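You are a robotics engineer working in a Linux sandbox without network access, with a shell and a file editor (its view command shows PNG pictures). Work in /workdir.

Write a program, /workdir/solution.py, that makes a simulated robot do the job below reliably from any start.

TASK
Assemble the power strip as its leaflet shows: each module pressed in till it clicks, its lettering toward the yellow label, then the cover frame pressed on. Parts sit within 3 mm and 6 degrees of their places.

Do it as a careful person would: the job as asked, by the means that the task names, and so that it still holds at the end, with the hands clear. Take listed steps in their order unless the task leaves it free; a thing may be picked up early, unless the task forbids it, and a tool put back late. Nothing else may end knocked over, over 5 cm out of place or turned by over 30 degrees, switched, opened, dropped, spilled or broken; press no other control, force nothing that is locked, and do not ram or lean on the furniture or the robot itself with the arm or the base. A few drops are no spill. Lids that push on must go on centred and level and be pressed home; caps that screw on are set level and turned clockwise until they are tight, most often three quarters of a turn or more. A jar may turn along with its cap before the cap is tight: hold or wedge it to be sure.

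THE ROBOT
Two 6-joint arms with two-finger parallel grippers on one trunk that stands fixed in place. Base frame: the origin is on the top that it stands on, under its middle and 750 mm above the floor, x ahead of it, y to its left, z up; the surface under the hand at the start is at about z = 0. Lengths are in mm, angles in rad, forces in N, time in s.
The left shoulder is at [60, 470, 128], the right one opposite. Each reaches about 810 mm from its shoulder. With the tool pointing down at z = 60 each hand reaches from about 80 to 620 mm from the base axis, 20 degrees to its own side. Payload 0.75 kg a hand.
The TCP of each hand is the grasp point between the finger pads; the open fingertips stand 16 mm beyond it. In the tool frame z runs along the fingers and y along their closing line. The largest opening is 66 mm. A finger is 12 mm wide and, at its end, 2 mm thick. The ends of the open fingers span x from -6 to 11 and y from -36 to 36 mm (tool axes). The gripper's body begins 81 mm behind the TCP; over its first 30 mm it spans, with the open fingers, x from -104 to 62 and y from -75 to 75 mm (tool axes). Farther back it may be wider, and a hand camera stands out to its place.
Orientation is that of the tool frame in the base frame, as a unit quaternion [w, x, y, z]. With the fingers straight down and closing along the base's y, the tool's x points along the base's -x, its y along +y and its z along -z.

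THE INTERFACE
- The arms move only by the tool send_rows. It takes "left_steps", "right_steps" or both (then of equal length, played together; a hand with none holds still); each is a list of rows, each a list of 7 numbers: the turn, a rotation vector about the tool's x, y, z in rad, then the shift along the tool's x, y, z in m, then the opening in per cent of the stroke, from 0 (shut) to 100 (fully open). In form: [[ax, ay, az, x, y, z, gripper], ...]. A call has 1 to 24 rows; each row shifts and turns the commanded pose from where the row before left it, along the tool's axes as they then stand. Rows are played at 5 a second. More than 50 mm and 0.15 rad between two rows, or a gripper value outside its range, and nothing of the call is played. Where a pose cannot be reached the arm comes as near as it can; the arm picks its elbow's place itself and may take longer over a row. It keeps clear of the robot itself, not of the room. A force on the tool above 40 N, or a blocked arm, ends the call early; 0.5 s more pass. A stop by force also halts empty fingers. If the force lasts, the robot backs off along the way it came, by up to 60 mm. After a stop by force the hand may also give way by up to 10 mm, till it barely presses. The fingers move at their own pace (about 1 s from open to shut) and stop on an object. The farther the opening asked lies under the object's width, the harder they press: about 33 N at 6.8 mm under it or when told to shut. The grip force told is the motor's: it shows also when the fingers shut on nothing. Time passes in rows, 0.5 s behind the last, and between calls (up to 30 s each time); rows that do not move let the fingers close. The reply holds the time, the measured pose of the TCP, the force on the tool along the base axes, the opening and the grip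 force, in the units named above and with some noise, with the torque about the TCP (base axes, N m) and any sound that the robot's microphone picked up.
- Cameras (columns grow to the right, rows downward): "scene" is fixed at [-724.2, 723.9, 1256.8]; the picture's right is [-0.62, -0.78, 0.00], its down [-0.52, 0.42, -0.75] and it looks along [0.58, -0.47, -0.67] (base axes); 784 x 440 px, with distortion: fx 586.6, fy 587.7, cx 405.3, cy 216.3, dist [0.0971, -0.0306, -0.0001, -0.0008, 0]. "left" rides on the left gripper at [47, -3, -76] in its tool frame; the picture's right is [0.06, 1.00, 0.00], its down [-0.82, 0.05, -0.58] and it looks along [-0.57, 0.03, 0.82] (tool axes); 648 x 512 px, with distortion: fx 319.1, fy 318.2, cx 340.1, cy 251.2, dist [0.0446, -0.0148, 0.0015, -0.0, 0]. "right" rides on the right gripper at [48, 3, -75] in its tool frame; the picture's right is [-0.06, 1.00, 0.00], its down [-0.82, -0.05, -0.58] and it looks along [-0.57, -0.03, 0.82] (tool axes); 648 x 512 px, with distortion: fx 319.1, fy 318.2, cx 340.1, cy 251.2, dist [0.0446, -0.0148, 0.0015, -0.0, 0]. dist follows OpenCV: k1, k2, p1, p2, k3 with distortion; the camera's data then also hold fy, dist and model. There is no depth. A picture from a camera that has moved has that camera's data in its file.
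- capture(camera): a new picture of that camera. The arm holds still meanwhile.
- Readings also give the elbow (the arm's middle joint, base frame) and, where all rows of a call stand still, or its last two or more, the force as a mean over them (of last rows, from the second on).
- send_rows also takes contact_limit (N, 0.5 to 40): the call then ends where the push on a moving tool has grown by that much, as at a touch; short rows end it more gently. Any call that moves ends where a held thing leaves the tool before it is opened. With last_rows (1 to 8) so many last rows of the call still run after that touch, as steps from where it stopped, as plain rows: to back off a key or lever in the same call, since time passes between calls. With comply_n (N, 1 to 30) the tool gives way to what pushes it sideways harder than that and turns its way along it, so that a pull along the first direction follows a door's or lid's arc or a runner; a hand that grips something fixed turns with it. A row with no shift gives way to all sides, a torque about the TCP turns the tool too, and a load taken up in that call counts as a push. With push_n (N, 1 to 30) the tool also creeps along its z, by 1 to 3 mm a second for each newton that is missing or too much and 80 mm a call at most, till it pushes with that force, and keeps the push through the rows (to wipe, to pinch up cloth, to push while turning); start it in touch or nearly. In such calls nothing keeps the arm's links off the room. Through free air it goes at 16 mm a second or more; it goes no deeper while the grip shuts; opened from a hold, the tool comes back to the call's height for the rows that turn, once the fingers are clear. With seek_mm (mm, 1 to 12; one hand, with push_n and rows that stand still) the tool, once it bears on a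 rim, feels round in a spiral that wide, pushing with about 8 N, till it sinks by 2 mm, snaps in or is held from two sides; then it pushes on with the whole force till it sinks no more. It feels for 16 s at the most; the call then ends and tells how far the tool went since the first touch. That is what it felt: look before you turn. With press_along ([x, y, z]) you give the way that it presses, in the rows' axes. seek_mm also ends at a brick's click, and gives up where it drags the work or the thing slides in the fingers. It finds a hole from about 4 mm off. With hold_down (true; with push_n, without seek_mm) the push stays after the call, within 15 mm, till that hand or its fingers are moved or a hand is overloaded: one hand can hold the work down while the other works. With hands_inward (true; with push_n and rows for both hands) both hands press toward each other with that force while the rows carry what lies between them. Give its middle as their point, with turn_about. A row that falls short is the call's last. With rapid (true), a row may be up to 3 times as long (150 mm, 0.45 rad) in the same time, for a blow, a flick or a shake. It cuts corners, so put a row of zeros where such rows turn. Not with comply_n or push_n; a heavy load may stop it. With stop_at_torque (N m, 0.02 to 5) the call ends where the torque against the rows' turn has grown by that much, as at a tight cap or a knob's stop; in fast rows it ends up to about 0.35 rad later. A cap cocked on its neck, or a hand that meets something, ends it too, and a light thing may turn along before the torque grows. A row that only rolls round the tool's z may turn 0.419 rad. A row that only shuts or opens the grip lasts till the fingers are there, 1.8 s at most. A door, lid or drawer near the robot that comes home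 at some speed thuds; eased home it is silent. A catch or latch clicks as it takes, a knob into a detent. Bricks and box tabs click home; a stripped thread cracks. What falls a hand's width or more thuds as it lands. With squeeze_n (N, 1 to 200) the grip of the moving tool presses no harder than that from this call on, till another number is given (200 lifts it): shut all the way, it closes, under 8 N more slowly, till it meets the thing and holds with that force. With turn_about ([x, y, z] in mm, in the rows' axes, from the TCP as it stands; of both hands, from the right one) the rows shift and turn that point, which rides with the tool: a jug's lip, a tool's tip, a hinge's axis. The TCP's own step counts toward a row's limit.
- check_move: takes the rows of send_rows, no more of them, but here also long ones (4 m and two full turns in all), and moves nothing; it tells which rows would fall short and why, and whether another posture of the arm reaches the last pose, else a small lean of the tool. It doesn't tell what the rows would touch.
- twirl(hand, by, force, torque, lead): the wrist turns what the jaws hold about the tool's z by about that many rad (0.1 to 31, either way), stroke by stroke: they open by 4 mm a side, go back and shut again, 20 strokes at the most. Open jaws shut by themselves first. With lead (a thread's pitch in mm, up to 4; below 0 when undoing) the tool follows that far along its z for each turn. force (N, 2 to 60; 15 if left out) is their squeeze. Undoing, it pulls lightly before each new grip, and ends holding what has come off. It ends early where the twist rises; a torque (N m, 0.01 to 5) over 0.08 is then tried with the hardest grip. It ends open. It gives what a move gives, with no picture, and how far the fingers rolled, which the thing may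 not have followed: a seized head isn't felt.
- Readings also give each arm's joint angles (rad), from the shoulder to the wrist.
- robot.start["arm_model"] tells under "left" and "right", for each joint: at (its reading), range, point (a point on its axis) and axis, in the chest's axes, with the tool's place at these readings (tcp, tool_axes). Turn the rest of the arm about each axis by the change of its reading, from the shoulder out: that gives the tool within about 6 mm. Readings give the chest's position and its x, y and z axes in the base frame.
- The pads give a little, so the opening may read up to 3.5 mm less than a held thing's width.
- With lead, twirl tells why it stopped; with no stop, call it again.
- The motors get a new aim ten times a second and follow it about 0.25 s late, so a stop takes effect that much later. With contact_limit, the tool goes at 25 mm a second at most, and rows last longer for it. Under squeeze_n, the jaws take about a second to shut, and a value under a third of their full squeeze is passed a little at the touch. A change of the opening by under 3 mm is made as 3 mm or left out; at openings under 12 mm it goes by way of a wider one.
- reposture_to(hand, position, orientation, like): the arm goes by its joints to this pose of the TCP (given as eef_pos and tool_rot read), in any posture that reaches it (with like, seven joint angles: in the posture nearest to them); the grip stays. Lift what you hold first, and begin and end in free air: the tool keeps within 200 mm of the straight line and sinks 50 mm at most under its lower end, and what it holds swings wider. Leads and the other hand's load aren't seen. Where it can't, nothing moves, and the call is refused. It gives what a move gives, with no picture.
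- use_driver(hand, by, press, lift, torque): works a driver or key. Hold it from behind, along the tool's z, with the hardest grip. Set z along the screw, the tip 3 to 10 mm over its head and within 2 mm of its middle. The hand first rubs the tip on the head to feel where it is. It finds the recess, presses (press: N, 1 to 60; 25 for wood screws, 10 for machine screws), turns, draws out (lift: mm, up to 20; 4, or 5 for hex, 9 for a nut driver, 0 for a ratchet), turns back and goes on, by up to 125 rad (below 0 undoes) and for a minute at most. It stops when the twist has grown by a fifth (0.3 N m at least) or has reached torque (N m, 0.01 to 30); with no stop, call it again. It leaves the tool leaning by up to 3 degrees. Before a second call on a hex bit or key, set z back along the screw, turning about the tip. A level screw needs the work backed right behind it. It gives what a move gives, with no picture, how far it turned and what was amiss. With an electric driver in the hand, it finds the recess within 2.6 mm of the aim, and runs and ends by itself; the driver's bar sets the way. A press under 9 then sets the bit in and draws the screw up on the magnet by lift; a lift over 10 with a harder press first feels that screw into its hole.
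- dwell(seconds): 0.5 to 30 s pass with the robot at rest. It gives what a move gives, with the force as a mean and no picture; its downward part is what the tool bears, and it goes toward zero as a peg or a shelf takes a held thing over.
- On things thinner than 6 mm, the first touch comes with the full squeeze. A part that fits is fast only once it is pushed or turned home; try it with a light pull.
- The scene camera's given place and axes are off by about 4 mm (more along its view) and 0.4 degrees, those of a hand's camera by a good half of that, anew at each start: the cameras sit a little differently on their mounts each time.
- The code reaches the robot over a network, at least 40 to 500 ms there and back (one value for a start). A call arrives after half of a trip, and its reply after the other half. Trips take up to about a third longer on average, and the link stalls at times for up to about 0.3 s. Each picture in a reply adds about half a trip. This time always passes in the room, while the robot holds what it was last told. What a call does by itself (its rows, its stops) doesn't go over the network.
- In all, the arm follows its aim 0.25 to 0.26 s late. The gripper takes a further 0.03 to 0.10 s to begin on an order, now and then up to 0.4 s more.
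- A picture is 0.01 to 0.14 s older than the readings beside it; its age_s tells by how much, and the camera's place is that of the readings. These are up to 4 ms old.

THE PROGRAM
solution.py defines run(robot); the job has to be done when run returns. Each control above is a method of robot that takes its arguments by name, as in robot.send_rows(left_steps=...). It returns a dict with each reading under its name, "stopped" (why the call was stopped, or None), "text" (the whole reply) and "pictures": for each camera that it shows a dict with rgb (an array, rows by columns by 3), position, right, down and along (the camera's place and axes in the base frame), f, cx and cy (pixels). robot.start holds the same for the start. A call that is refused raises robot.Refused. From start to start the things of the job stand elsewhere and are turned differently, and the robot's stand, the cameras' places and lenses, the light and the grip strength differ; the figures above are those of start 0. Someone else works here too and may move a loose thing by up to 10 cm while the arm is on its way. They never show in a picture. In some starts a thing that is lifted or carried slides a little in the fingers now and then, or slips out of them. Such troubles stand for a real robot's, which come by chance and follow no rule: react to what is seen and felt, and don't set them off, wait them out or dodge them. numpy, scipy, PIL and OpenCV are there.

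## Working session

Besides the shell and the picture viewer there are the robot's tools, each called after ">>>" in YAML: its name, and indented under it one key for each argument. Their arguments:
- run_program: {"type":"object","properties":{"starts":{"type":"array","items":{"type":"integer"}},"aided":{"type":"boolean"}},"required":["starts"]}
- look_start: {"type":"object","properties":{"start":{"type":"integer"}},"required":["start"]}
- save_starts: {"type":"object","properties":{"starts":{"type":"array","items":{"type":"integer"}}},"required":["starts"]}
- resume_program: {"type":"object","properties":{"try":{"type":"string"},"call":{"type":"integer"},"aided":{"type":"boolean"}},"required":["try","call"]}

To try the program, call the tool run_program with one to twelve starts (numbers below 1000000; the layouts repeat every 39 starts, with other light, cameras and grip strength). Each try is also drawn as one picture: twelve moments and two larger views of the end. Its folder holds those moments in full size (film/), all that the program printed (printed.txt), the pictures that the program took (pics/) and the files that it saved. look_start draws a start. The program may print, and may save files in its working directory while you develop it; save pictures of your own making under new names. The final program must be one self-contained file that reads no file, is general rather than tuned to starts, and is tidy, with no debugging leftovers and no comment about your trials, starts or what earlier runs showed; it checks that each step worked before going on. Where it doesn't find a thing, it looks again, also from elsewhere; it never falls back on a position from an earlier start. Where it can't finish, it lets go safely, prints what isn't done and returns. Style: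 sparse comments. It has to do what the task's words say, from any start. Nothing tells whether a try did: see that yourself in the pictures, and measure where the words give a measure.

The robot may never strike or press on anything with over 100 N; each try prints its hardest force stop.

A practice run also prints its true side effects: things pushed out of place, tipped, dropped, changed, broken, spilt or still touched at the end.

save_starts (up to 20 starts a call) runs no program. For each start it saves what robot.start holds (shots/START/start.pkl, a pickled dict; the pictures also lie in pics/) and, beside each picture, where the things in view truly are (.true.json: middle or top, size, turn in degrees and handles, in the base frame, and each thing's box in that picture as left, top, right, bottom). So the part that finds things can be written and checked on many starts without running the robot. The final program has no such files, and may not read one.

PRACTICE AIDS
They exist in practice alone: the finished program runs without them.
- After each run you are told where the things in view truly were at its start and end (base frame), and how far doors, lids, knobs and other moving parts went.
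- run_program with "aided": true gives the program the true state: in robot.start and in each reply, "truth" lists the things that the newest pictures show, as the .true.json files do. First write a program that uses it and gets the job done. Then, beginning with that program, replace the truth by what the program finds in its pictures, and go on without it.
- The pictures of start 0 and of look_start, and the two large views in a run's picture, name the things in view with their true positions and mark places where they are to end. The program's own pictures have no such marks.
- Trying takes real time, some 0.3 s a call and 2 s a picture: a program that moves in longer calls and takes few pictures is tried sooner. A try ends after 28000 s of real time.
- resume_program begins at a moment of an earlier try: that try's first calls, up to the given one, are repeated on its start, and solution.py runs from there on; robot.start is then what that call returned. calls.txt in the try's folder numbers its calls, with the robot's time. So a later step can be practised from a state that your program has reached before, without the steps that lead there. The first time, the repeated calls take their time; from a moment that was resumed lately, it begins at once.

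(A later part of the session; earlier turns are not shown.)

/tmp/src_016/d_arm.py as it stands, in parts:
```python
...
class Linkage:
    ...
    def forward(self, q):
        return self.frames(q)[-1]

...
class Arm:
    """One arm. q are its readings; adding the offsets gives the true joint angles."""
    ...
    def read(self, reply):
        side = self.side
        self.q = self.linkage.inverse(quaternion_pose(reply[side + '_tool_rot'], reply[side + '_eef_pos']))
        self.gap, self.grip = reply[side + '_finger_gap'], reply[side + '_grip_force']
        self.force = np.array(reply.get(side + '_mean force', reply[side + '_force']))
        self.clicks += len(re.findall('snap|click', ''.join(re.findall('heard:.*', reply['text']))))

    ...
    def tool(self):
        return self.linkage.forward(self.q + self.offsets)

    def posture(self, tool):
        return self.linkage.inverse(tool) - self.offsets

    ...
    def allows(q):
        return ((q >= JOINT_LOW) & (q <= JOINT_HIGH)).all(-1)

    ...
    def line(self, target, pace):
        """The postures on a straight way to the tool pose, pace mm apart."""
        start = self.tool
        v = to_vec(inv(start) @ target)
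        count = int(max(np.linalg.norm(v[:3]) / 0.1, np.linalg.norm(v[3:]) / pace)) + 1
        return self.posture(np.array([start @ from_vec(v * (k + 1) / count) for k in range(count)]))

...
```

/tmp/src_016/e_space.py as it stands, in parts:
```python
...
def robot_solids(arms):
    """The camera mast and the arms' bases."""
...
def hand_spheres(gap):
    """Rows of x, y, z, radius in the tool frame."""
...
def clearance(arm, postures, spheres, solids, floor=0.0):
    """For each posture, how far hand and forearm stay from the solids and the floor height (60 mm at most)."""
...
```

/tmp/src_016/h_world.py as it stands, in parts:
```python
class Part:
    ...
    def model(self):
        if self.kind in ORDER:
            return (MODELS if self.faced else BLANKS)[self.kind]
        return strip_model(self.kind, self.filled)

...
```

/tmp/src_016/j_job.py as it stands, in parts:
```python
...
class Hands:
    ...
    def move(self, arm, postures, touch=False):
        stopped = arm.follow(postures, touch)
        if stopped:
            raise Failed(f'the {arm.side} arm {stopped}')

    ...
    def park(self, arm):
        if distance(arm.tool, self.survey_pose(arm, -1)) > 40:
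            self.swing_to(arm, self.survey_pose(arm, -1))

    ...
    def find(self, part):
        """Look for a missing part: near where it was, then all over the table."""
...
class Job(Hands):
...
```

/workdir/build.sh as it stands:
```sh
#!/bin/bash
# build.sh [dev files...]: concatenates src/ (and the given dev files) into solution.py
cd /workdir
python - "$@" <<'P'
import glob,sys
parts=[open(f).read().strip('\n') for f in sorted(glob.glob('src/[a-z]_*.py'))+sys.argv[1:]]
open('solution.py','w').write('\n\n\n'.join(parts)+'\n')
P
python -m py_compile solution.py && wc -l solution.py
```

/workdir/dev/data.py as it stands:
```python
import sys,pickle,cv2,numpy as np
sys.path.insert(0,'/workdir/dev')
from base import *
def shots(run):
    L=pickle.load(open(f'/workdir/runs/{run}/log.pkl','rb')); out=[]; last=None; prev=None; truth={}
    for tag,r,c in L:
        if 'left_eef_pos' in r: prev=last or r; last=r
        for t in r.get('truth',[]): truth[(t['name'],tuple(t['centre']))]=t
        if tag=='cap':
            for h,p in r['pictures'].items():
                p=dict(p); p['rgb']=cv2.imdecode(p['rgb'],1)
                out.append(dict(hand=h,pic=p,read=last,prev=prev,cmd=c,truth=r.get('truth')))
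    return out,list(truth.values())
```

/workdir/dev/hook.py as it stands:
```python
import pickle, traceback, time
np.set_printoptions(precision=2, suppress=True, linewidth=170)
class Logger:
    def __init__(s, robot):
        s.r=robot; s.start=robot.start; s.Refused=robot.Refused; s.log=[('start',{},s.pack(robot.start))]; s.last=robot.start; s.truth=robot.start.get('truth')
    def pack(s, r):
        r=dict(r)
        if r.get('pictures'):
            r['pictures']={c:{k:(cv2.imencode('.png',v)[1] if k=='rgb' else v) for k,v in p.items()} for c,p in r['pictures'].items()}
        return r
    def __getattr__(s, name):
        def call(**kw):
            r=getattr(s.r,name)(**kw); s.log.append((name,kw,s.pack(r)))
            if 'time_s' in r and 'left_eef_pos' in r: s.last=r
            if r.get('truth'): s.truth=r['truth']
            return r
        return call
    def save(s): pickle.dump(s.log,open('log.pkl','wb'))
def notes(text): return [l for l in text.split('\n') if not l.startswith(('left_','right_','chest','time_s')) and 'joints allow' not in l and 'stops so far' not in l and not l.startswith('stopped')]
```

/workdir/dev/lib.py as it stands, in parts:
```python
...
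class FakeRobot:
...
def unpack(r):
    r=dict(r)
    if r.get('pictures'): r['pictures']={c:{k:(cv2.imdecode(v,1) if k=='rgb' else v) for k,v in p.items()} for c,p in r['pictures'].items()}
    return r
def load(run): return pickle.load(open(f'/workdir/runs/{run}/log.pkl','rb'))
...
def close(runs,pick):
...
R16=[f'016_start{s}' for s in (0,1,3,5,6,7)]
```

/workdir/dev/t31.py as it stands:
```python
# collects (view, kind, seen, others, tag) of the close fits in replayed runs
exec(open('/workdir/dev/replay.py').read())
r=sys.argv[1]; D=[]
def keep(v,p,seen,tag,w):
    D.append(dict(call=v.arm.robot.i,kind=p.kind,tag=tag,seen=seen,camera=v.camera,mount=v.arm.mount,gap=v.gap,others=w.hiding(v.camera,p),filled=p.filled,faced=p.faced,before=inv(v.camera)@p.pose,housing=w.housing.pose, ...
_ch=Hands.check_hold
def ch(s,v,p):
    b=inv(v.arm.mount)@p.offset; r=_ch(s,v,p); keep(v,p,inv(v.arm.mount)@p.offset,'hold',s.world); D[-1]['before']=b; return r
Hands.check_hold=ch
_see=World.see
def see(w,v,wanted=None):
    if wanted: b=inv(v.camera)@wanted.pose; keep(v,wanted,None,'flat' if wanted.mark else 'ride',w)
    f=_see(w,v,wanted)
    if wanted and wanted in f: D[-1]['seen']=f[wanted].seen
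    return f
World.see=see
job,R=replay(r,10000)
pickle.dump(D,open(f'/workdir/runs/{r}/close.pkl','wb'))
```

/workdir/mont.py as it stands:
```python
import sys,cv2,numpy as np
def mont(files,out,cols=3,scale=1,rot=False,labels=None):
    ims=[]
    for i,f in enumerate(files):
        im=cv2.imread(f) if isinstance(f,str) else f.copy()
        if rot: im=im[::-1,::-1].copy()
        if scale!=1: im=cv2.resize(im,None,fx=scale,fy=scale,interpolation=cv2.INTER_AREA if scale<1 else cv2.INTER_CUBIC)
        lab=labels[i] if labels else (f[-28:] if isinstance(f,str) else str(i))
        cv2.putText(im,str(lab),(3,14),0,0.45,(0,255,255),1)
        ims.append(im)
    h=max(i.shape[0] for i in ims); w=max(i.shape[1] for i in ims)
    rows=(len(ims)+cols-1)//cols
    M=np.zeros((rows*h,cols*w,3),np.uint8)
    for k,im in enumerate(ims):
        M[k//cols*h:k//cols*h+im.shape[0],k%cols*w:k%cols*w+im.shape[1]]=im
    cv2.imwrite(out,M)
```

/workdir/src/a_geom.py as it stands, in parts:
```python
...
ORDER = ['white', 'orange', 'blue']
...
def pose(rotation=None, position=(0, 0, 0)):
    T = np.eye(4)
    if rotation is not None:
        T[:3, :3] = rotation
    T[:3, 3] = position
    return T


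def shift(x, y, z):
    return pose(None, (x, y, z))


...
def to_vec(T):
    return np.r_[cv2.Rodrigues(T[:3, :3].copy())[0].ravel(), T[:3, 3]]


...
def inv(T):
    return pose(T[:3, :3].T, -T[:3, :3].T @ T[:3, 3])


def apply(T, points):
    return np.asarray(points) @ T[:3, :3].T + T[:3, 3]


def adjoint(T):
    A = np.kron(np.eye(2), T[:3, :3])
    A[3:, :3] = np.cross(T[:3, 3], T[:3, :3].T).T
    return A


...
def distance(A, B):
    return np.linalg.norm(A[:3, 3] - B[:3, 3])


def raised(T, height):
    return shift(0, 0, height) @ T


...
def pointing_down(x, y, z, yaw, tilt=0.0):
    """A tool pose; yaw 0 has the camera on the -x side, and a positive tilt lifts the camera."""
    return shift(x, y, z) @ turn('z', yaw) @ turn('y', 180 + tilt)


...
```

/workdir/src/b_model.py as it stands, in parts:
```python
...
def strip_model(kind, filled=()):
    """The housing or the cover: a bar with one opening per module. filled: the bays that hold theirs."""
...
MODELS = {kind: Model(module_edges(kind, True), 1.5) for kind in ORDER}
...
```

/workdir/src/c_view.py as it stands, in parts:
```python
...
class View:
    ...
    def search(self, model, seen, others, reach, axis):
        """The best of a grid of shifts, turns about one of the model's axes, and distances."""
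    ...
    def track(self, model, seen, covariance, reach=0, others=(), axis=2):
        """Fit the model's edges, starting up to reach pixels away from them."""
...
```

View /workdir/v/a.png

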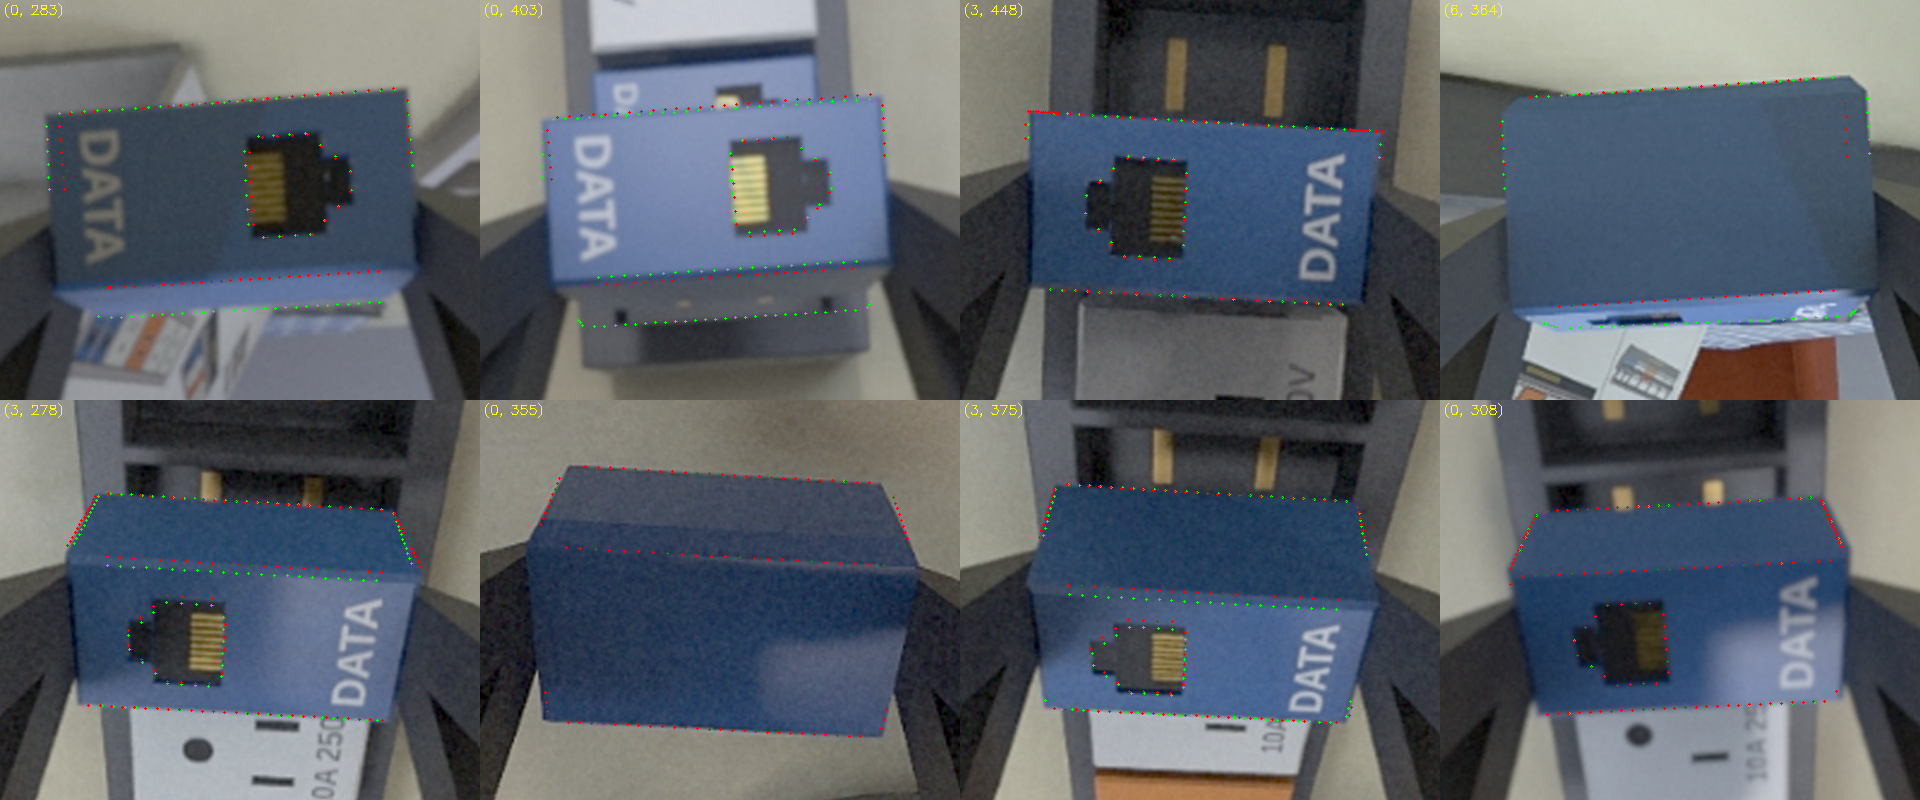

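```bash
cd /workdir; cat > dev/t35.py <<'EOF'
exec(open('/workdir/dev/lib.py').read())
kind_=sys.argv[1]; FW=float(sys.argv[2]); NOMASK=int(sys.argv[3]); PS=float(sys.argv[4])
C=close(R16,lambda d:d['kind']==kind_ and d['tag']=='hold'); last=None; seqs=[]
M=(MODELS[kind_] if kind_ in ORDER else strip_model(kind_))
_p=View.profiles
def prof(s,model,seen,index,reach):
    at,n,o,st,den=_p(s,model,seen,index,reach); return at,n,o,st,den*np.where(model.fold[index],FW,1)
View.profiles=prof
for v,d in C:
    if not d['faced']: continue
    if NOMASK: v.mask[:]=0
    b=d['mount']@d['before']
    if last is None or abs(b-last).max()>1e-6: off=b; seqs.append([]); 
    last=d['mount']@d['seen']
    A=adjoint(inv(pose(off[:3,:3]))); cov=A@np.diag(np.r_[np.radians([.7,PS,.7]),2,.5,2]**2)@A.T
    down=-d['tool'][2,:3]; fits=[]
    for slide in (0,3,6,10):
        s=inv(d['mount'])@shift(*down*slide)@off
        for reach in (0,8):
            f=v.track(M,s,cov,reach,d['others']); fits.append(f)
    f=max(fits,key=lambda f:f.quality-.01*distance(d['mount']@f.seen,off)); off=d['mount']@f.seen
    seqs[-1].append((d['run'][-1],d['call'],np.degrees(np.arctan2(off[0,2],-off[2,2])),off[0,3],off[1,3],off[2,3],f.quality,np.degrees(np.arctan2(b[0,2],-b[2,2])),b[0,3],b[2,3]))
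D=[]
for s in seqs:
    a=np.array([x[2:] for x in s]); D+=list(np.diff(a[:,:4],axis=0))
    if len(sys.argv)>5: print(s[0][0],s[0][1],'[%.0f %.1f %.1f]'%tuple(a[0,5:]),' | '.join('%.0f %.1f %.1f q%.0f'%(x[0],x[1],x[3],100*x[4]) for x in a[:7]))
D=abs(np.array(D)); print(sys.argv[1:5],'steps p50',np.percentile(D,50,0),'p90',np.percentile(D,90,0),'minq %.2f'%min(x[6] for s in seqs for x in s))
EOF
export OMP_NUM_THREADS=1 OPENBLAS_NUM_THREADS=1; (for a in "1 0 5" "1 1 5" "0.2 1 1" "0.2 0 1" "1 1 0.4" ; do echo blue $a; done) | xargs -P2 -L1 python dev/t35.py; python dev/t35.py blue 0.2 1 0.5 v
```

```text
['blue', '1', '0', '5'] steps p50 [0.46 0.15 0.04 0.25] p90 [2.43 0.75 0.17 1.14] minq 0.68
['blue', '1', '1', '5'] steps p50 [0.31 0.11 0.03 0.16] p90 [1.14 0.6  0.13 0.91] minq 0.65
['blue', '0.2', '0', '1'] steps p50 [0.31 0.09 0.03 0.23] p90 [0.84 0.4  0.11 0.8 ] minq 0.62
['blue', '0.2', '1', '1'] steps p50 [0.25 0.08 0.03 0.16] p90 [0.79 0.41 0.09 0.66] minq 0.64
['blue', '1', '1', '0.4'] steps p50 [0.18 0.08 0.03 0.18] p90 [0.5  0.43 0.1  0.59] minq 0.58
0 283 [38 3.8 20.0] 38 5.6 14.1 q71 | 38 5.9 13.9 q85
0 305 [-0 2.9 20.5] -0 2.9 20.3 q65 | -0 3.0 23.6 q71 | -1 3.0 23.9 q72 | -1 3.1 23.7 q67
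0 355 [-90 1.5 19.0] -90 1.1 17.8 q67 | -90 1.1 17.8 q68
0 376 [38 3.4 20.4] 38 3.5 20.4 q82 | 38 3.9 20.2 q75 | 37 3.3 21.3 q82
0 400 [38 3.0 19.6] 38 3.0 19.7 q75 | 38 3.3 19.1 q65 | 38 3.3 19.1 q78 | 39 2.7 20.7 q72
0 426 [-0 3.2 19.7] -1 3.7 19.6 q68 | -2 3.7 19.4 q69 | -2 3.8 19.6 q66 | -3 3.8 19.5 q61
3 250 [-45 3.5 19.6] -45 4.1 18.5 q84 | -44 4.2 18.5 q86
3 273 [0 2.3 19.9] -0 1.7 20.8 q72 | -0 1.8 20.7 q70 | -1 1.8 20.7 q70 | -1 1.8 20.7 q69 | -1 1.8 20.7 q70 | -1 1.9 20.6 q66
3 332 [-12 2.6 20.3] -12 2.9 20.8 q73 | -13 3.0 20.7 q84 | -13 2.9 20.7 q83 | -13 2.5 21.1 q74
3 369 [-12 2.4 19.3] -12 0.2 20.7 q64 | -12 0.9 19.8 q61 | -12 0.5 20.3 q67 | -12 0.8 19.9 q68 | -12 0.4 20.4 q66 | -12 0.5 20.2 q67 | -12 0.4 20.3 q69
3 425 [25 -1.9 30.7] 25 -0.1 30.5 q87
3 443 [25 2.6 18.6] 25 1.5 18.0 q93 | 25 1.6 17.9 q92 | 25 1.7 17.7 q91 | 25 1.7 17.5 q88
3 479 [-90 3.4 19.7] -90 3.5 18.8 q69 | -90 3.4 19.0 q71
3 500 [-45 2.5 20.5] -45 3.5 21.7 q82 | -44 3.5 21.5 q77 | -44 3.7 21.3 q81 | -44 3.4 21.7 q78
5 346 [45 3.0 19.6] 44 4.6 18.5 q79 | 44 4.7 18.5 q79
5 368 [-0 3.0 20.2] 0 4.1 22.5 q75 | 1 4.2 22.4 q76 | 1 4.2 22.3 q78 | 1 4.2 22.4 q81
5 405 [-45 2.9 19.9] -45 3.6 18.3 q82 | -44 3.5 18.4 q77
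5 427 [-0 3.9 20.5] 0 5.6 19.5 q83 | 1 5.8 19.6 q85 | 1 5.8 19.6 q84 | 0 5.8 19.4 q74
6 306 [-45 2.4 20.2] -44 3.9 21.7 q83 | -45 5.6 23.6 q55
6 326 [-12 3.4 19.7] -12 4.2 19.6 q69 | -12 4.6 19.1 q71 | -12 4.7 19.0 q69 | -11 4.3 19.7 q65
6 361 [-52 4.5 17.6] -52 5.2 14.8 q89 | -52 5.2 14.9 q86
6 382 [0 3.5 19.9] 1 5.2 18.8 q84 | 0 5.1 18.8 q76 | -0 5.1 18.4 q69 | -0 5.1 18.7 q66 | -0 5.1 18.4 q70 | -0 5.1 18.6 q65 | -0 5.1 18.4 q70
7 264 [-45 2.1 21.7] -45 2.2 20.8 q84 | -44 2.2 20.7 q81
7 286 [0 2.3 19.0] 0 1.5 19.3 q71 | 0 1.5 19.2 q69 | 0 1.6 19.1 q70 | 0 1.9 18.6 q68 | 0 1.6 19.0 q70 | 0 2.0 18.5 q70
7 330 [-45 2.2 20.0] -45 3.1 19.0 q91 | -44 3.1 19.0 q84
7 352 [0 3.5 21.0] 1 2.3 20.5 q79 | 1 2.4 20.4 q80 | 0 2.5 20.2 q76 | 0 2.5 20.1 q69 | 0 2.5 20.1 q75 | 0 2.5 20.1 q65
['blue', '0.2', '1', '0.5'] steps p50 [0.14 0.08 0.03 0.16] p90 [0.45 0.41 0.11 0.54] minq 0.55
```

```bash
cd /workdir; export OMP_NUM_THREADS=1 OPENBLAS_NUM_THREADS=1; (for a in "blue 0.3 0 0.5" "orange 0.3 0 0.5" "white 0.3 0 0.5" "cover 0.3 0 0.5 v"  "orange 1 0 5" "white 1 0 5"; do echo $a; done) | xargs -P2 -L1 python dev/t35.py; grep -h -A1 -E "hold" runs/016_start[03567]/out.txt | grep "gap 5[67]" | cut -c1-75 | head -24
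```

```text
['orange', '0.3', '0', '0.5'] steps p50 [0.2  0.11 0.02 0.16] p90 [0.57 0.82 0.06 0.91] minq 0.72
['blue', '0.3', '0', '0.5'] steps p50 [0.15 0.1  0.03 0.23] p90 [0.51 0.45 0.1  0.63] minq 0.55
0 462 [-0 3.5 13.0] -0 3.8 13.1 q68 | -0 3.8 13.3 q64 | 0 3.6 13.5 q63 | -0 3.6 13.6 q84
3 539 [0 2.5 13.6] -0 3.8 12.8 q75 | 0 3.6 13.1 q69 | 0 3.5 13.2 q68 | 0 3.6 13.2 q87
5 463 [0 2.5 12.9] -0 2.7 12.5 q76 | -0 2.7 12.6 q68 | -0 2.6 12.7 q64 | -0 2.5 12.9 q85
6 433 [-12 2.0 12.8] -12 2.3 12.5 q71 | -12 2.2 12.5 q73 | -12 2.4 12.4 q74 | -12 2.4 12.5 q81
7 396 [0 3.0 11.9] -0 0.9 11.6 q73 | -0 0.9 11.7 q69 | 0 0.8 11.9 q66 | 0 0.9 11.8 q86
['cover', '0.3', '0', '0.5'] steps p50 [0.05 0.05 0.03 0.08] p90 [0.23 0.14 0.06 0.22] minq 0.63
['orange', '1', '0', '5'] steps p50 [0.26 0.1  0.02 0.15] p90 [0.85 0.24 0.06 0.42] minq 0.72
['white', '0.3', '0', '0.5'] steps p50 [0.14 0.06 0.02 0.11] p90 [0.99 0.24 0.06 0.43] minq 0.61
['white', '1', '0', '5'] steps p50 [0.09 0.04 0.02 0.09] p90 [1.5  0.26 0.07 0.56] minq 0.65
   #462 hold True [ 0.6 -0.2 -0.   0.4  0.  -0.1] gap 57.1 rel [ -0.   -0.5
   #464 hold True [-0.1  0.3 -0.  -0.   0.1 -0.3] gap 57.1 rel [ 0.4 -0.5 -
   #467 hold True [-0.1  0.   0.  -0.2 -0.  -0.2] gap 57.1 rel [-0.7 -0.4 -
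   #471 hold True [-0.2 -0.1  0.   0.  -0.  -0.1] gap 57.1 rel [-0.5 -0.8 -
   #539 hold True [-0.2 -0.4 -0.   1.3 -0.3  0.9] gap 56.9 rel [   0.     0
   #543 hold True [ 0.2  0.2 -0.  -0.2  0.1 -0.4] gap 56.9 rel [ 0.1 -0.  -
   #546 hold True [-0.2 -0.  -0.  -0.  -0.  -0. ] gap 56.9 rel [-0.2 -0.3 -
   #550 hold True [-0.1  0.  -0.   0.  -0.  -0.1] gap 56.9 rel [-0.9 -0.4  
   #463 hold True [ 0.1  0.4  0.  -0.2  0.3  0.4] gap 57.0 rel [  -1.1    0
   #466 hold True [ 0.  -0.1 -0.   0.1  0.1 -0.1] gap 57.0 rel [-0.4  0.   
   #469 hold True [-0.1 -0.  -0.   0.  -0.  -0.1] gap 57.0 rel [ 0.   0.1 -
   #473 hold True [ 0.1 -0.2  0.   0.1 -0.  -0.2] gap 57.0 rel [ 0.4  0.2 -
   #433 hold True [ 0.1  0.5 -0.  -0.3 -0.3  0.3] gap 56.9 rel [   0.4    0
   #435 hold True [-0.1 -0.  -0.1  0.   0.   0. ] gap 56.9 rel [-0.6  0.4 -
   #438 hold True [-0.1  0.   0.  -0.1 -0.   0. ] gap 56.9 rel [-0.4  0.  -
   #442 hold True [ 0.2 -0.  -0.  -0.   0.  -0.1] gap 56.9 rel [ 0.9  0.2 -
   #396 hold True [ 0.4  0.2  0.1  2.1 -0.7  0.3] gap 57.0 rel [  0.1   0.3
   #398 hold True [-0.  -0.  -0.1 -0.  -0.  -0.1] gap 57.0 rel [ 0.7 -0.7  
   #401 hold True [-0.2 -0.1  0.   0.1 -0.  -0.2] gap 57.0 rel [-0.5  0.5  
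   #405 hold True [-0.  -0.4  0.  -0.1  0.   0. ] gap 57.0 rel [ 0.4  0.6  
```

```bash
cd /workdir; grep -h "out of reach" runs/01[56]_start*/out.txt | cut -c1-190 | head; cat > dev/t36.py <<'EOF'
exec(open('/workdir/dev/lib.py').read())
L=load('016_start1')
class R: start=unpack(L[0][2])
arms=[Arm(R,s) for s in ('left','right')]; a=arms[0]; a.read(L[35][2]); print(a.q,a.tool.round(2),L[35][2]['left_elbow'])
S=hand_spheres(60); P=apply(a.tool,S[:,:3])
for k,s in enumerate(robot_solids(arms)): d=s.distance(P)-S[:,3]; print(k,d.min().round(1),S[d.argmin()],P[d.argmin()])
print(L[35][2]['text'][:700])
EOF
python dev/t36.py
```

```text
   #35 l None ["left hand out of reach, approached as far as the arm can: row 1 (row 1: the arm would meet the robot's body; short by 6.0 mm and 0.0 rad)"] F [-0.1 -0.7  5.4] z 46.3
   #36 l None ["left hand out of reach, approached as far as the arm can: row 1 (row 1: the arm would meet the robot's body; short by 6.0 mm and 0.0 rad)"] F [-1.  -0.2  4.5] z 46.2
   #421 l None ["left hand out of reach, approached as far as the arm can: row 1 (row 1: the arm would meet the robot's body; short by 6.0 mm and 0.0 rad)"] F [-0.4 -0.7  5.4] z 42.5
   #422 l None ["left hand out of reach, approached as far as the arm can: row 1 (row 1: the arm would meet the robot's body; short by 5.0 mm and 0.0 rad)"] F [-0.1 -1.   5.9] z 42.3
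[-1.03 -0.42  2.64  0.03  0.94 -0.94] [[ -0.99   0.11   0.01 149.4 ]
 [  0.11   0.99   0.03 327.9 ]
 [ -0.     0.03  -1.    45.3 ]
 [  0.     0.     0.     1.  ]] [26.1, 527.1, 425.9]
0 229.6 [ 25. -75. -81.   5.] [116.   253.76 124.03]
1 240.2 [ 25. -75. -81.   5.] [116.   253.76 124.03]
2 253.1 [ 25. -75. -81.   5.] [116.   253.76 124.03]
3 37.0 [ 8.5 32.  16.5  0. ] [144.46 361.06  29.67]
4 31.5 [ 25.  75. -81.   5.] [131.87 402.86 128.28]
5 626.2 [ 25. -75. -81.   5.] [116.   253.76 124.03]
6 657.9 [  25.  -75. -111.    5.] [115.78 252.93 154.02]
time_s: 88.6
left_eef_pos: [149.4, 327.9, 45.3]
left_tool_rot: [0.003, 0.053, 0.998, 0.014]
left_force: [-0.1, -0.7, 5.4]
left_wrist_torque: [0.23, 0.08, -0.04]
left_finger_gap: 60.1
left_grip_force: 0.0
left_joint angles: [1.035, -0.417, 0.0, 2.637, -0.024, 0.941, 0.942]
left_elbow: [26.1, 527.1, 425.9]
left hand out of reach, approached as far as the arm can: row 1 (row 1: the arm would meet the robot's body; short by 6.0 mm and 0.0 rad)
right_eef_pos: [177.5, -362.7, 271.4]
right_tool_rot: [-0.172, -0.001, 0.985, 0.009]
right_force: [0.9, 0.6, 0.9]
right_wrist_torque: [0.0, -0.05, 0.0]
right_finger_gap: 66.0
right_grip_force: 0.1
right_joint angles: [0.511, -0.478, 0.0, 1.923, 0.199, 1.98
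```

```bash
cd /workdir; grep -B12 -A4 "#421 l None" runs/016_start3/out.txt | grep -E "PICK|PUT|TROUBLE|hold" | cut -c1-140; cat > dev/ex9.py <<'EOF'
def run(robot):
    job=Job(robot); arm=job.arms[0]
    for a in job.arms:
        job.move(a, a.line(shift(min(300 - a.tool[0, 3], 0), 0, 0) @ a.tool, 40)); job.park(a)
    out=[]
    def probe(centre,phi,yaw,z,tilt,gap,r0):
        u=np.array([np.cos(np.radians(phi)),np.sin(np.radians(phi))]); T=[arm.linkage.forward(arm.q+arm.lag)]
        P=[pointing_down(*(centre+u*(r0-7*k)),z,phi+yaw,tilt) for k in range(22)]
        T+=[raised(P[0],150)]+P
        rows=[]
        for a,b in zip(T,T[1:]):
            v=to_vec(inv(a)@b); rows.append([float(x) for x in np.r_[v[:3],v[3:]/1000]]+[100*gap/66])
        try: r=robot.check_move(left_steps=rows)['text']
        except robot.Refused as e: r='REFUSED %s'%e
        out.append((tuple(centre),phi,yaw,z,tilt,gap,P,r))
    for phi in (-110,-90,-68,-45,-22,0):
        for yaw in (0,90,180,270):
            for z,tilt,gap in ((33,0,60),(33,0,38),(45,0,60),(33,40,60),(33,-40,60)):
                probe(np.array([60,470.]),phi,yaw,z,tilt,gap,290)
    for phi in (0,45,90):
        for yaw in (0,90,180,270):
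            for z,tilt,gap in ((33,0,60),(33,40,60),(33,-40,60)):
                probe(np.array([0,0.]),phi,yaw,z,tilt,gap,220)
    pickle.dump(out,open('probe.pkl','wb')); print(out[0][-1][:600])
EOF
./build.sh dev/hook.py dev/ex9.py
```

```text
   #393 hold True [-1.   0.2  1.   5.2 -1.1  4.7] gap 40.8 rel [-1.7 -0.1  0.7 84.7 -1.  28.2] ('bl', 170, 125, 39, 8, 2)
   #396 hold True [ 1.4 -0.2 -1.4 -5.3  1.2 -4.8] gap 40.8 rel [-0.  -0.3 -0.5 80.2  1.5 40. ] ('bl', 170, 127, 56, 8, 2)
   #400 hold True [ 0.2 -0.  -0.2  0.1  0.5  0.1] gap 40.8 rel [ 0.2 -0.1  0.6 80.8  3.  27.7] ('bl', 171, 128, 43, 9, 2)
#402 TROUBLE Failed the blue module does not go in
#404 PUT blue [ 90. 240.  13.] tilt 13.0
   #407 hold True [-0.2  0.1  0.3 -0.4 -0.5 -0.5] gap 40.8 rel [ -0.9  -0.2  51.9  11.6 125.5  41. ] ('bl', 85, 241, 56, 60, 2)
#413 PICK blue left [ 90. 240.  13.] tilt 25.0 faced True
   #425 hold True [-0.2 -0.   0.1 -1.6  4.9  1.1] gap 40.8 rel [ -1.1  -0.2  51.6  11.3 129.7  50.5] ('bl', 85, 242, 64, 60, 1)
#431 TROUBLE Failed the blue module sits badly in the fingers
#431 PICK blue left [ 91. 243.  13.] tilt 25.0 faced True
1866 solution.py
```

>>> run_program:
  starts: [1]
  aided: true

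```text
start 1: the program ran to its end; ended at 26 s after 160 calls; force stops 0; side effects: none; picture: runs/017_start1/film.png
truly, at the start (base frame, mm): strip housing middle [248.0, -54.0, 15.0], turned -86.0 degrees; white socket module middle [142.0, 327.0, 13.0], turned -6.0 degrees; white socket module middle [487.0, -341.0, 13.0], turned 144.0 degrees; orange charger module middle [206.0, -415.0, 13.0], turned 167.0 degrees; white socket module middle [146.0, 39.0, 13.0], turned -80.0 degrees; blue data module middle [171.0, -184.0, 11.0], turned -42.0 degrees; blue data module middle [292.0, 266.0, 11.0], turned 6.0 degrees; cover frame middle [345.0, -31.0, 6.0], turned -92.0 degrees; power strip leaflet middle [526.0, -21.0, 133.0], turned -88.0 degrees
truly, at the end (base frame, mm): strip housing middle [248.0, -54.0, 15.0], turned -86.0 degrees; white socket module middle [142.0, 327.0, 13.0], turned -6.0 degrees; white socket module middle [487.0, -341.0, 13.0], turned 144.0 degrees; orange charger module middle [206.0, -415.0, 13.0], turned 167.0 degrees; white socket module middle [146.0, 39.0, 13.0], turned -80.0 degrees; blue data module middle [171.0, -184.0, 11.0], turned -42.0 degrees; blue data module middle [292.0, 266.0, 11.0], turned 6.0 degrees; cover frame middle [345.0, -31.0, 6.0], turned -92.0 degrees; tea towel middle [446.0, 465.0, 3.0], its own corners [[320.0, 565.0, 1.0], [319.0, 559.0, 3.0], [327.0, 560.0, 4.0], [330.0, 563.0, 7.0]], 26% lying open
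every row is in reach
```

```bash
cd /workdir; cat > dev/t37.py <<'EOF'
exec(open('/workdir/dev/lib.py').read())
out=pickle.load(open('/workdir/runs/017_start1/probe.pkl','rb'))
print([o[-1][:400] for o in out if 'every' not in o[-1]][:2])
R=FakeRobot(1); arms=[Arm(R,s) for s in ('left','right')]; a=arms[0]; last=None
for c,phi,yaw,z,tilt,gap,P,t in out:
    m=[int(x) for x in re.findall(r"row (\d+): the arm would meet",t)]; f=[int(x) for x in re.findall(r"row (\d+):",t)]
    ok=a.allows(a.posture(np.array(P))); cl=clearance(a,a.posture(np.array(P)),hand_spheres(gap),robot_solids(arms),-np.inf)
    mine=int(np.argmin(ok&(cl>2))) if not (ok&(cl>2)).all() else 22
    k=min(m)-2 if m else None
    if (c,phi)!=last: print('\n',c[0],phi,end=': '); last=c,phi
    print('%s'%('-' if k is None else '.' if k>=mine else 'y%d/z%d/t%d/g%d:r%d,cl%d'%(yaw,z,tilt,gap,np.linalg.norm(P[max(k,0)][:2,3]-c),cl[max(k,0)])),end=' ')
EOF
python dev/t37.py
```

```text
["left hand would fall short: row 2, 3, 4, 5, 6, 13, 14, 15, 16, 17, 18, 19, 20, 21, 22, 23 (row 2: the arm can't take that pose from this posture; short by 13.0 mm and 0.0 rad; no clear posture reaches the last pose from here)", "left hand would fall short: row 19, 20, 21, 22, 23 (row 19: the arm would meet the robot's body; short by 6.0 mm and 0.0 rad; no clear posture reaches the last pose from here)"]

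 60.0 -110: - - - - - y90/z33/t0/g60:r171,cl32 y90/z33/t0/g38:r171,cl32 y90/z45/t0/g60:r171,cl32 y90/z33/t40/g60:r171,cl29 y90/z33/t-40/g60:r171,cl28 - - - - - - - - - - 
 60.0 -90: - - - - - y90/z33/t0/g60:r164,cl25 y90/z33/t0/g38:r164,cl25 y90/z45/t0/g60:r164,cl25 y90/z33/t40/g60:r164,cl24 y90/z33/t-40/g60:r171,cl28 - - - . - y270/z33/t0/g60:r164,cl25 y270/z33/t0/g38:r164,cl25 y270/z45/t0/g60:r164,cl25 - y270/z33/t-40/g60:r164,cl22 
 60.0 -68: - - - - - y90/z33/t0/g60:r164,cl25 y90/z33/t0/g38:r164,cl25 y90/z45/t0/g60:r156,cl18 y90/z33/t40/g60:r164,cl24 y90/z33/t-40/g60:r171,cl28 - - - - - y270/z33/t0/g60:r164,cl25 y270/z33/t0/g38:r164,cl25 y270/z45/t0/g60:r156,cl18 y270/z33/t40/g60:r171,cl29 y270/z33/t-40/g60:r164,cl22 
 60.0 -45: - - - - - y90/z33/t0/g60:r164,cl25 y90/z33/t0/g38:r164,cl25 y90/z45/t0/g60:r164,cl25 y90/z33/t40/g60:r164,cl23 y90/z33/t-40/g60:r164,cl22 - - - - - y270/z33/t0/g60:r171,cl32 y270/z33/t0/g38:r171,cl32 y270/z45/t0/g60:r164,cl25 y270/z33/t40/g60:r164,cl23 y270/z33/t-40/g60:r164,cl22 
 60.0 -22: - - - - - y90/z33/t0/g60:r164,cl25 y90/z33/t0/g38:r164,cl25 y90/z45/t0/g60:r164,cl25 y90/z33/t40/g60:r164,cl23 y90/z33/t-40/g60:r164,cl22 - - - - - y270/z33/t0/g60:r164,cl25 y270/z33/t0/g38:r164,cl25 y270/z45/t0/g60:r164,cl25 y270/z33/t40/g60:r164,cl23 y270/z33/t-40/g60:r164,cl22 
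 60.0 0: - - - - - y90/z33/t0/g60:r157,cl18 y90/z33/t0/g38:r157,cl18 y90/z45/t0/g60:r157,cl18 y90/z33/t40/g60:r164,cl23 y90/z33/t-40/g60:r164,cl22 - - - - - y270/z33/t0/g60:r157,cl18 y270/z33/t0/g38:r157,cl18 y270/z45/t0/g60:r157,cl18 y270/z33/t40/g60:r164,cl23 y270/z33/t-40/g60:r164,cl22 
 0.0 0: - - . . . - . - - . - . 
 0.0 45: - - . - - - . . - . . . 
 0.0 90: - - - . - . . . - . . . 
```

```bash
cd /workdir; cat > dev/t37.py <<'EOF'
exec(open('/workdir/dev/lib.py').read())
out=pickle.load(open('/workdir/runs/017_start1/probe.pkl','rb'))
R=FakeRobot(1); arms=[Arm(R,s) for s in ('left','right')]; a=arms[0]; last=None
for c,phi,yaw,z,tilt,gap,P,t in out:
    m=re.search(r"fall short: row ([\d, ]+)",t); f=[int(x)-2 for x in m[1].split(',')] if m else []
    q=a.posture(np.array(P)); ok=a.allows(q); cl=clearance(a,q,hand_spheres(gap),robot_solids(arms),-np.inf)
    bad=[k for k in f if k>=0 and ok[k] and cl[k]>2]
    if bad and yaw in(0,180) or (bad and c[0]==0): k=bad[0]; print(c[0],phi,yaw,z,tilt,gap,'r',np.linalg.norm(P[k][:2,3]-c).round(),len(bad),'cl',cl[k].round(),q[k],t[t.find('(')+1:][:45])
L=load('016_start3')
a.read(L[421][2]); print(a.q,a.tool.round(2))
S=hand_spheres(60); P=apply(a.tool,S[:,:3])
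for k,s in enumerate(robot_solids(arms)[:5]): d=s.distance(P)-S[:,3]; print(k,d.min().round(1),S[d.argmin()],P[d.argmin()])
print([np.linalg.norm(apply(a.tool,(0,y,-96))[:2]-[60,470]) for y in(-75,75)])
EOF
python dev/t37.py
```

```text
0.0 45 90 33 0 60 r 220.0 17 cl 60.0 [-1.28  0.12  2.13 -0.    0.9   2.65] row 1: joint 6 at its end (1 is at the should
0.0 45 90 33 40 60 r 220.0 17 cl 60.0 [-1.55 -0.03  2.55  1.42  0.47  1.11] row 1: joint 6 at its end (1 is at the should
0.0 45 90 33 -40 60 r 220.0 17 cl 60.0 [-1.14  0.52  1.66 -0.23  1.62  2.85] row 1: joint 6 at its end (1 is at the should
0.0 90 0 33 0 60 r 220.0 3 cl 60.0 [-1.81 -0.09  2.38 -0.    0.84  2.91] row 1: joint 6 at its end (1 is at the should
0.0 90 90 33 40 60 r 220.0 17 cl 60.0 [-2.22  0.19  2.23  0.57  1.24  0.59] row 1: joint 6 at its end (1 is at the should
[-1.05 -0.38  2.71 -0.69  0.7  -1.7 ] [[ -0.34  -0.91  -0.25  91.3 ]
 [ -0.82   0.41  -0.39 253.4 ]
 [  0.45   0.07  -0.89  44.6 ]
 [  0.     0.     0.     1.  ]]
0 201.5 [  8.5 -30.   16.5   0. ] [111.56 227.62  31.57]
1 210.7 [ 45.   0. -92.  28.] [ 98.96 251.84 146.72]
2 224.2 [ 45.   0. -92.  28.] [ 98.96 251.84 146.72]
3 72.1 [ -82.    0. -125.   36.] [150.1  369.33 118.44]
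4 37.3 [ -82.    0. -125.   36.] [150.1  369.33 118.44]
[np.float64(243.90493917055386), np.float64(149.0891700293444)]
```

```bash
cd /workdir; sed -n '/INSERT orange/,/PRESSED True/p' runs/016_start6/out.txt | cut -c1-150 | tail -26; grep -h -B2 "stopped" runs/016_start6/out.txt | cut -c1-150 | tail -4; for s in 0 3 5 6 7; do grep -A1 "snap" runs/016_start$s/out.txt | grep bear | awk '{printf "%s ", $2}'; echo; done
```

```text
   #205 see h0.75
   #209 hold True [ 0.4  0.4 -0.2 -0.1 -0.  -0.1] gap 41.0 rel [ 0.5  0.1  0.2 -2.8  0.5 23.6] ('or', 201, 51, 38, 119, 1)
   #209 see h0.73
   #211 lodged True [0.  0.  0.  0.  0.  8.5]
   #214 see h0.76 c0.82 o0.90
   #214 lodged True [ 0.  -0.5  0.4 -0.3  0.5 10. ]
   bear 14 F [ 0. -3. 14.] z 64.3
   bear 18 F [-0. -3. 17.] z 64.2
   bear 22 F [-1.  1. 19.] z 64.1
   bear 26 F [ 0. -3. 25.] z 63.8
   bear 29 F [-4. 11. 22.] z 63.7
   bear 32 F [-2.  5. 28.] z 62.8
   bear 34 F [ 1. -3. 35.] z 62.7
   bear 35 F [ 0. -1. 35.] z 62.4
   bear 36 F [-2.  4. 35.] z 62.3
#230 PRESSED False
   #233 see h0.77 o0.69
   #233 lodged True [-4.5  4.   0.9  0.1  1.2  8.5]
   bear 14 F [ 1. -2. 12.] z 62.8
   bear 18 F [-0.  1. 18.] z 62.7
   bear 22 F [-1.  2. 19.] z 62.7
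   bear 26 F [-2.  7. 23.] z 62.7
   bear 29 F [ 1. -2. 28.] z 62.6
   #245 l stopped in row 3 (left hand): the force on the tool passed its limit at 40 N (the readings ['heard: snap'] F [ 3.75 -6.26 29.1 ] z 59.0
   bear 32 F [ 4. -6. 29.] z 59.0
#246 PRESSED True
--
   bear 26 F [-2.  7. 23.] z 62.7
   bear 29 F [ 1. -2. 28.] z 62.6
   #245 l stopped in row 3 (left hand): the force on the tool passed its limit at 40 N (the readings ['heard: snap'] F [ 3.75 -6.26 29.1 ] z 59.0
29 29 34 29 22 29 29 
29 26 34 32 26 26 29 
22 26 34 29 26 26 26 
32 35 36 32 22 29 26 
32 26 29 26 29 29 29 
```

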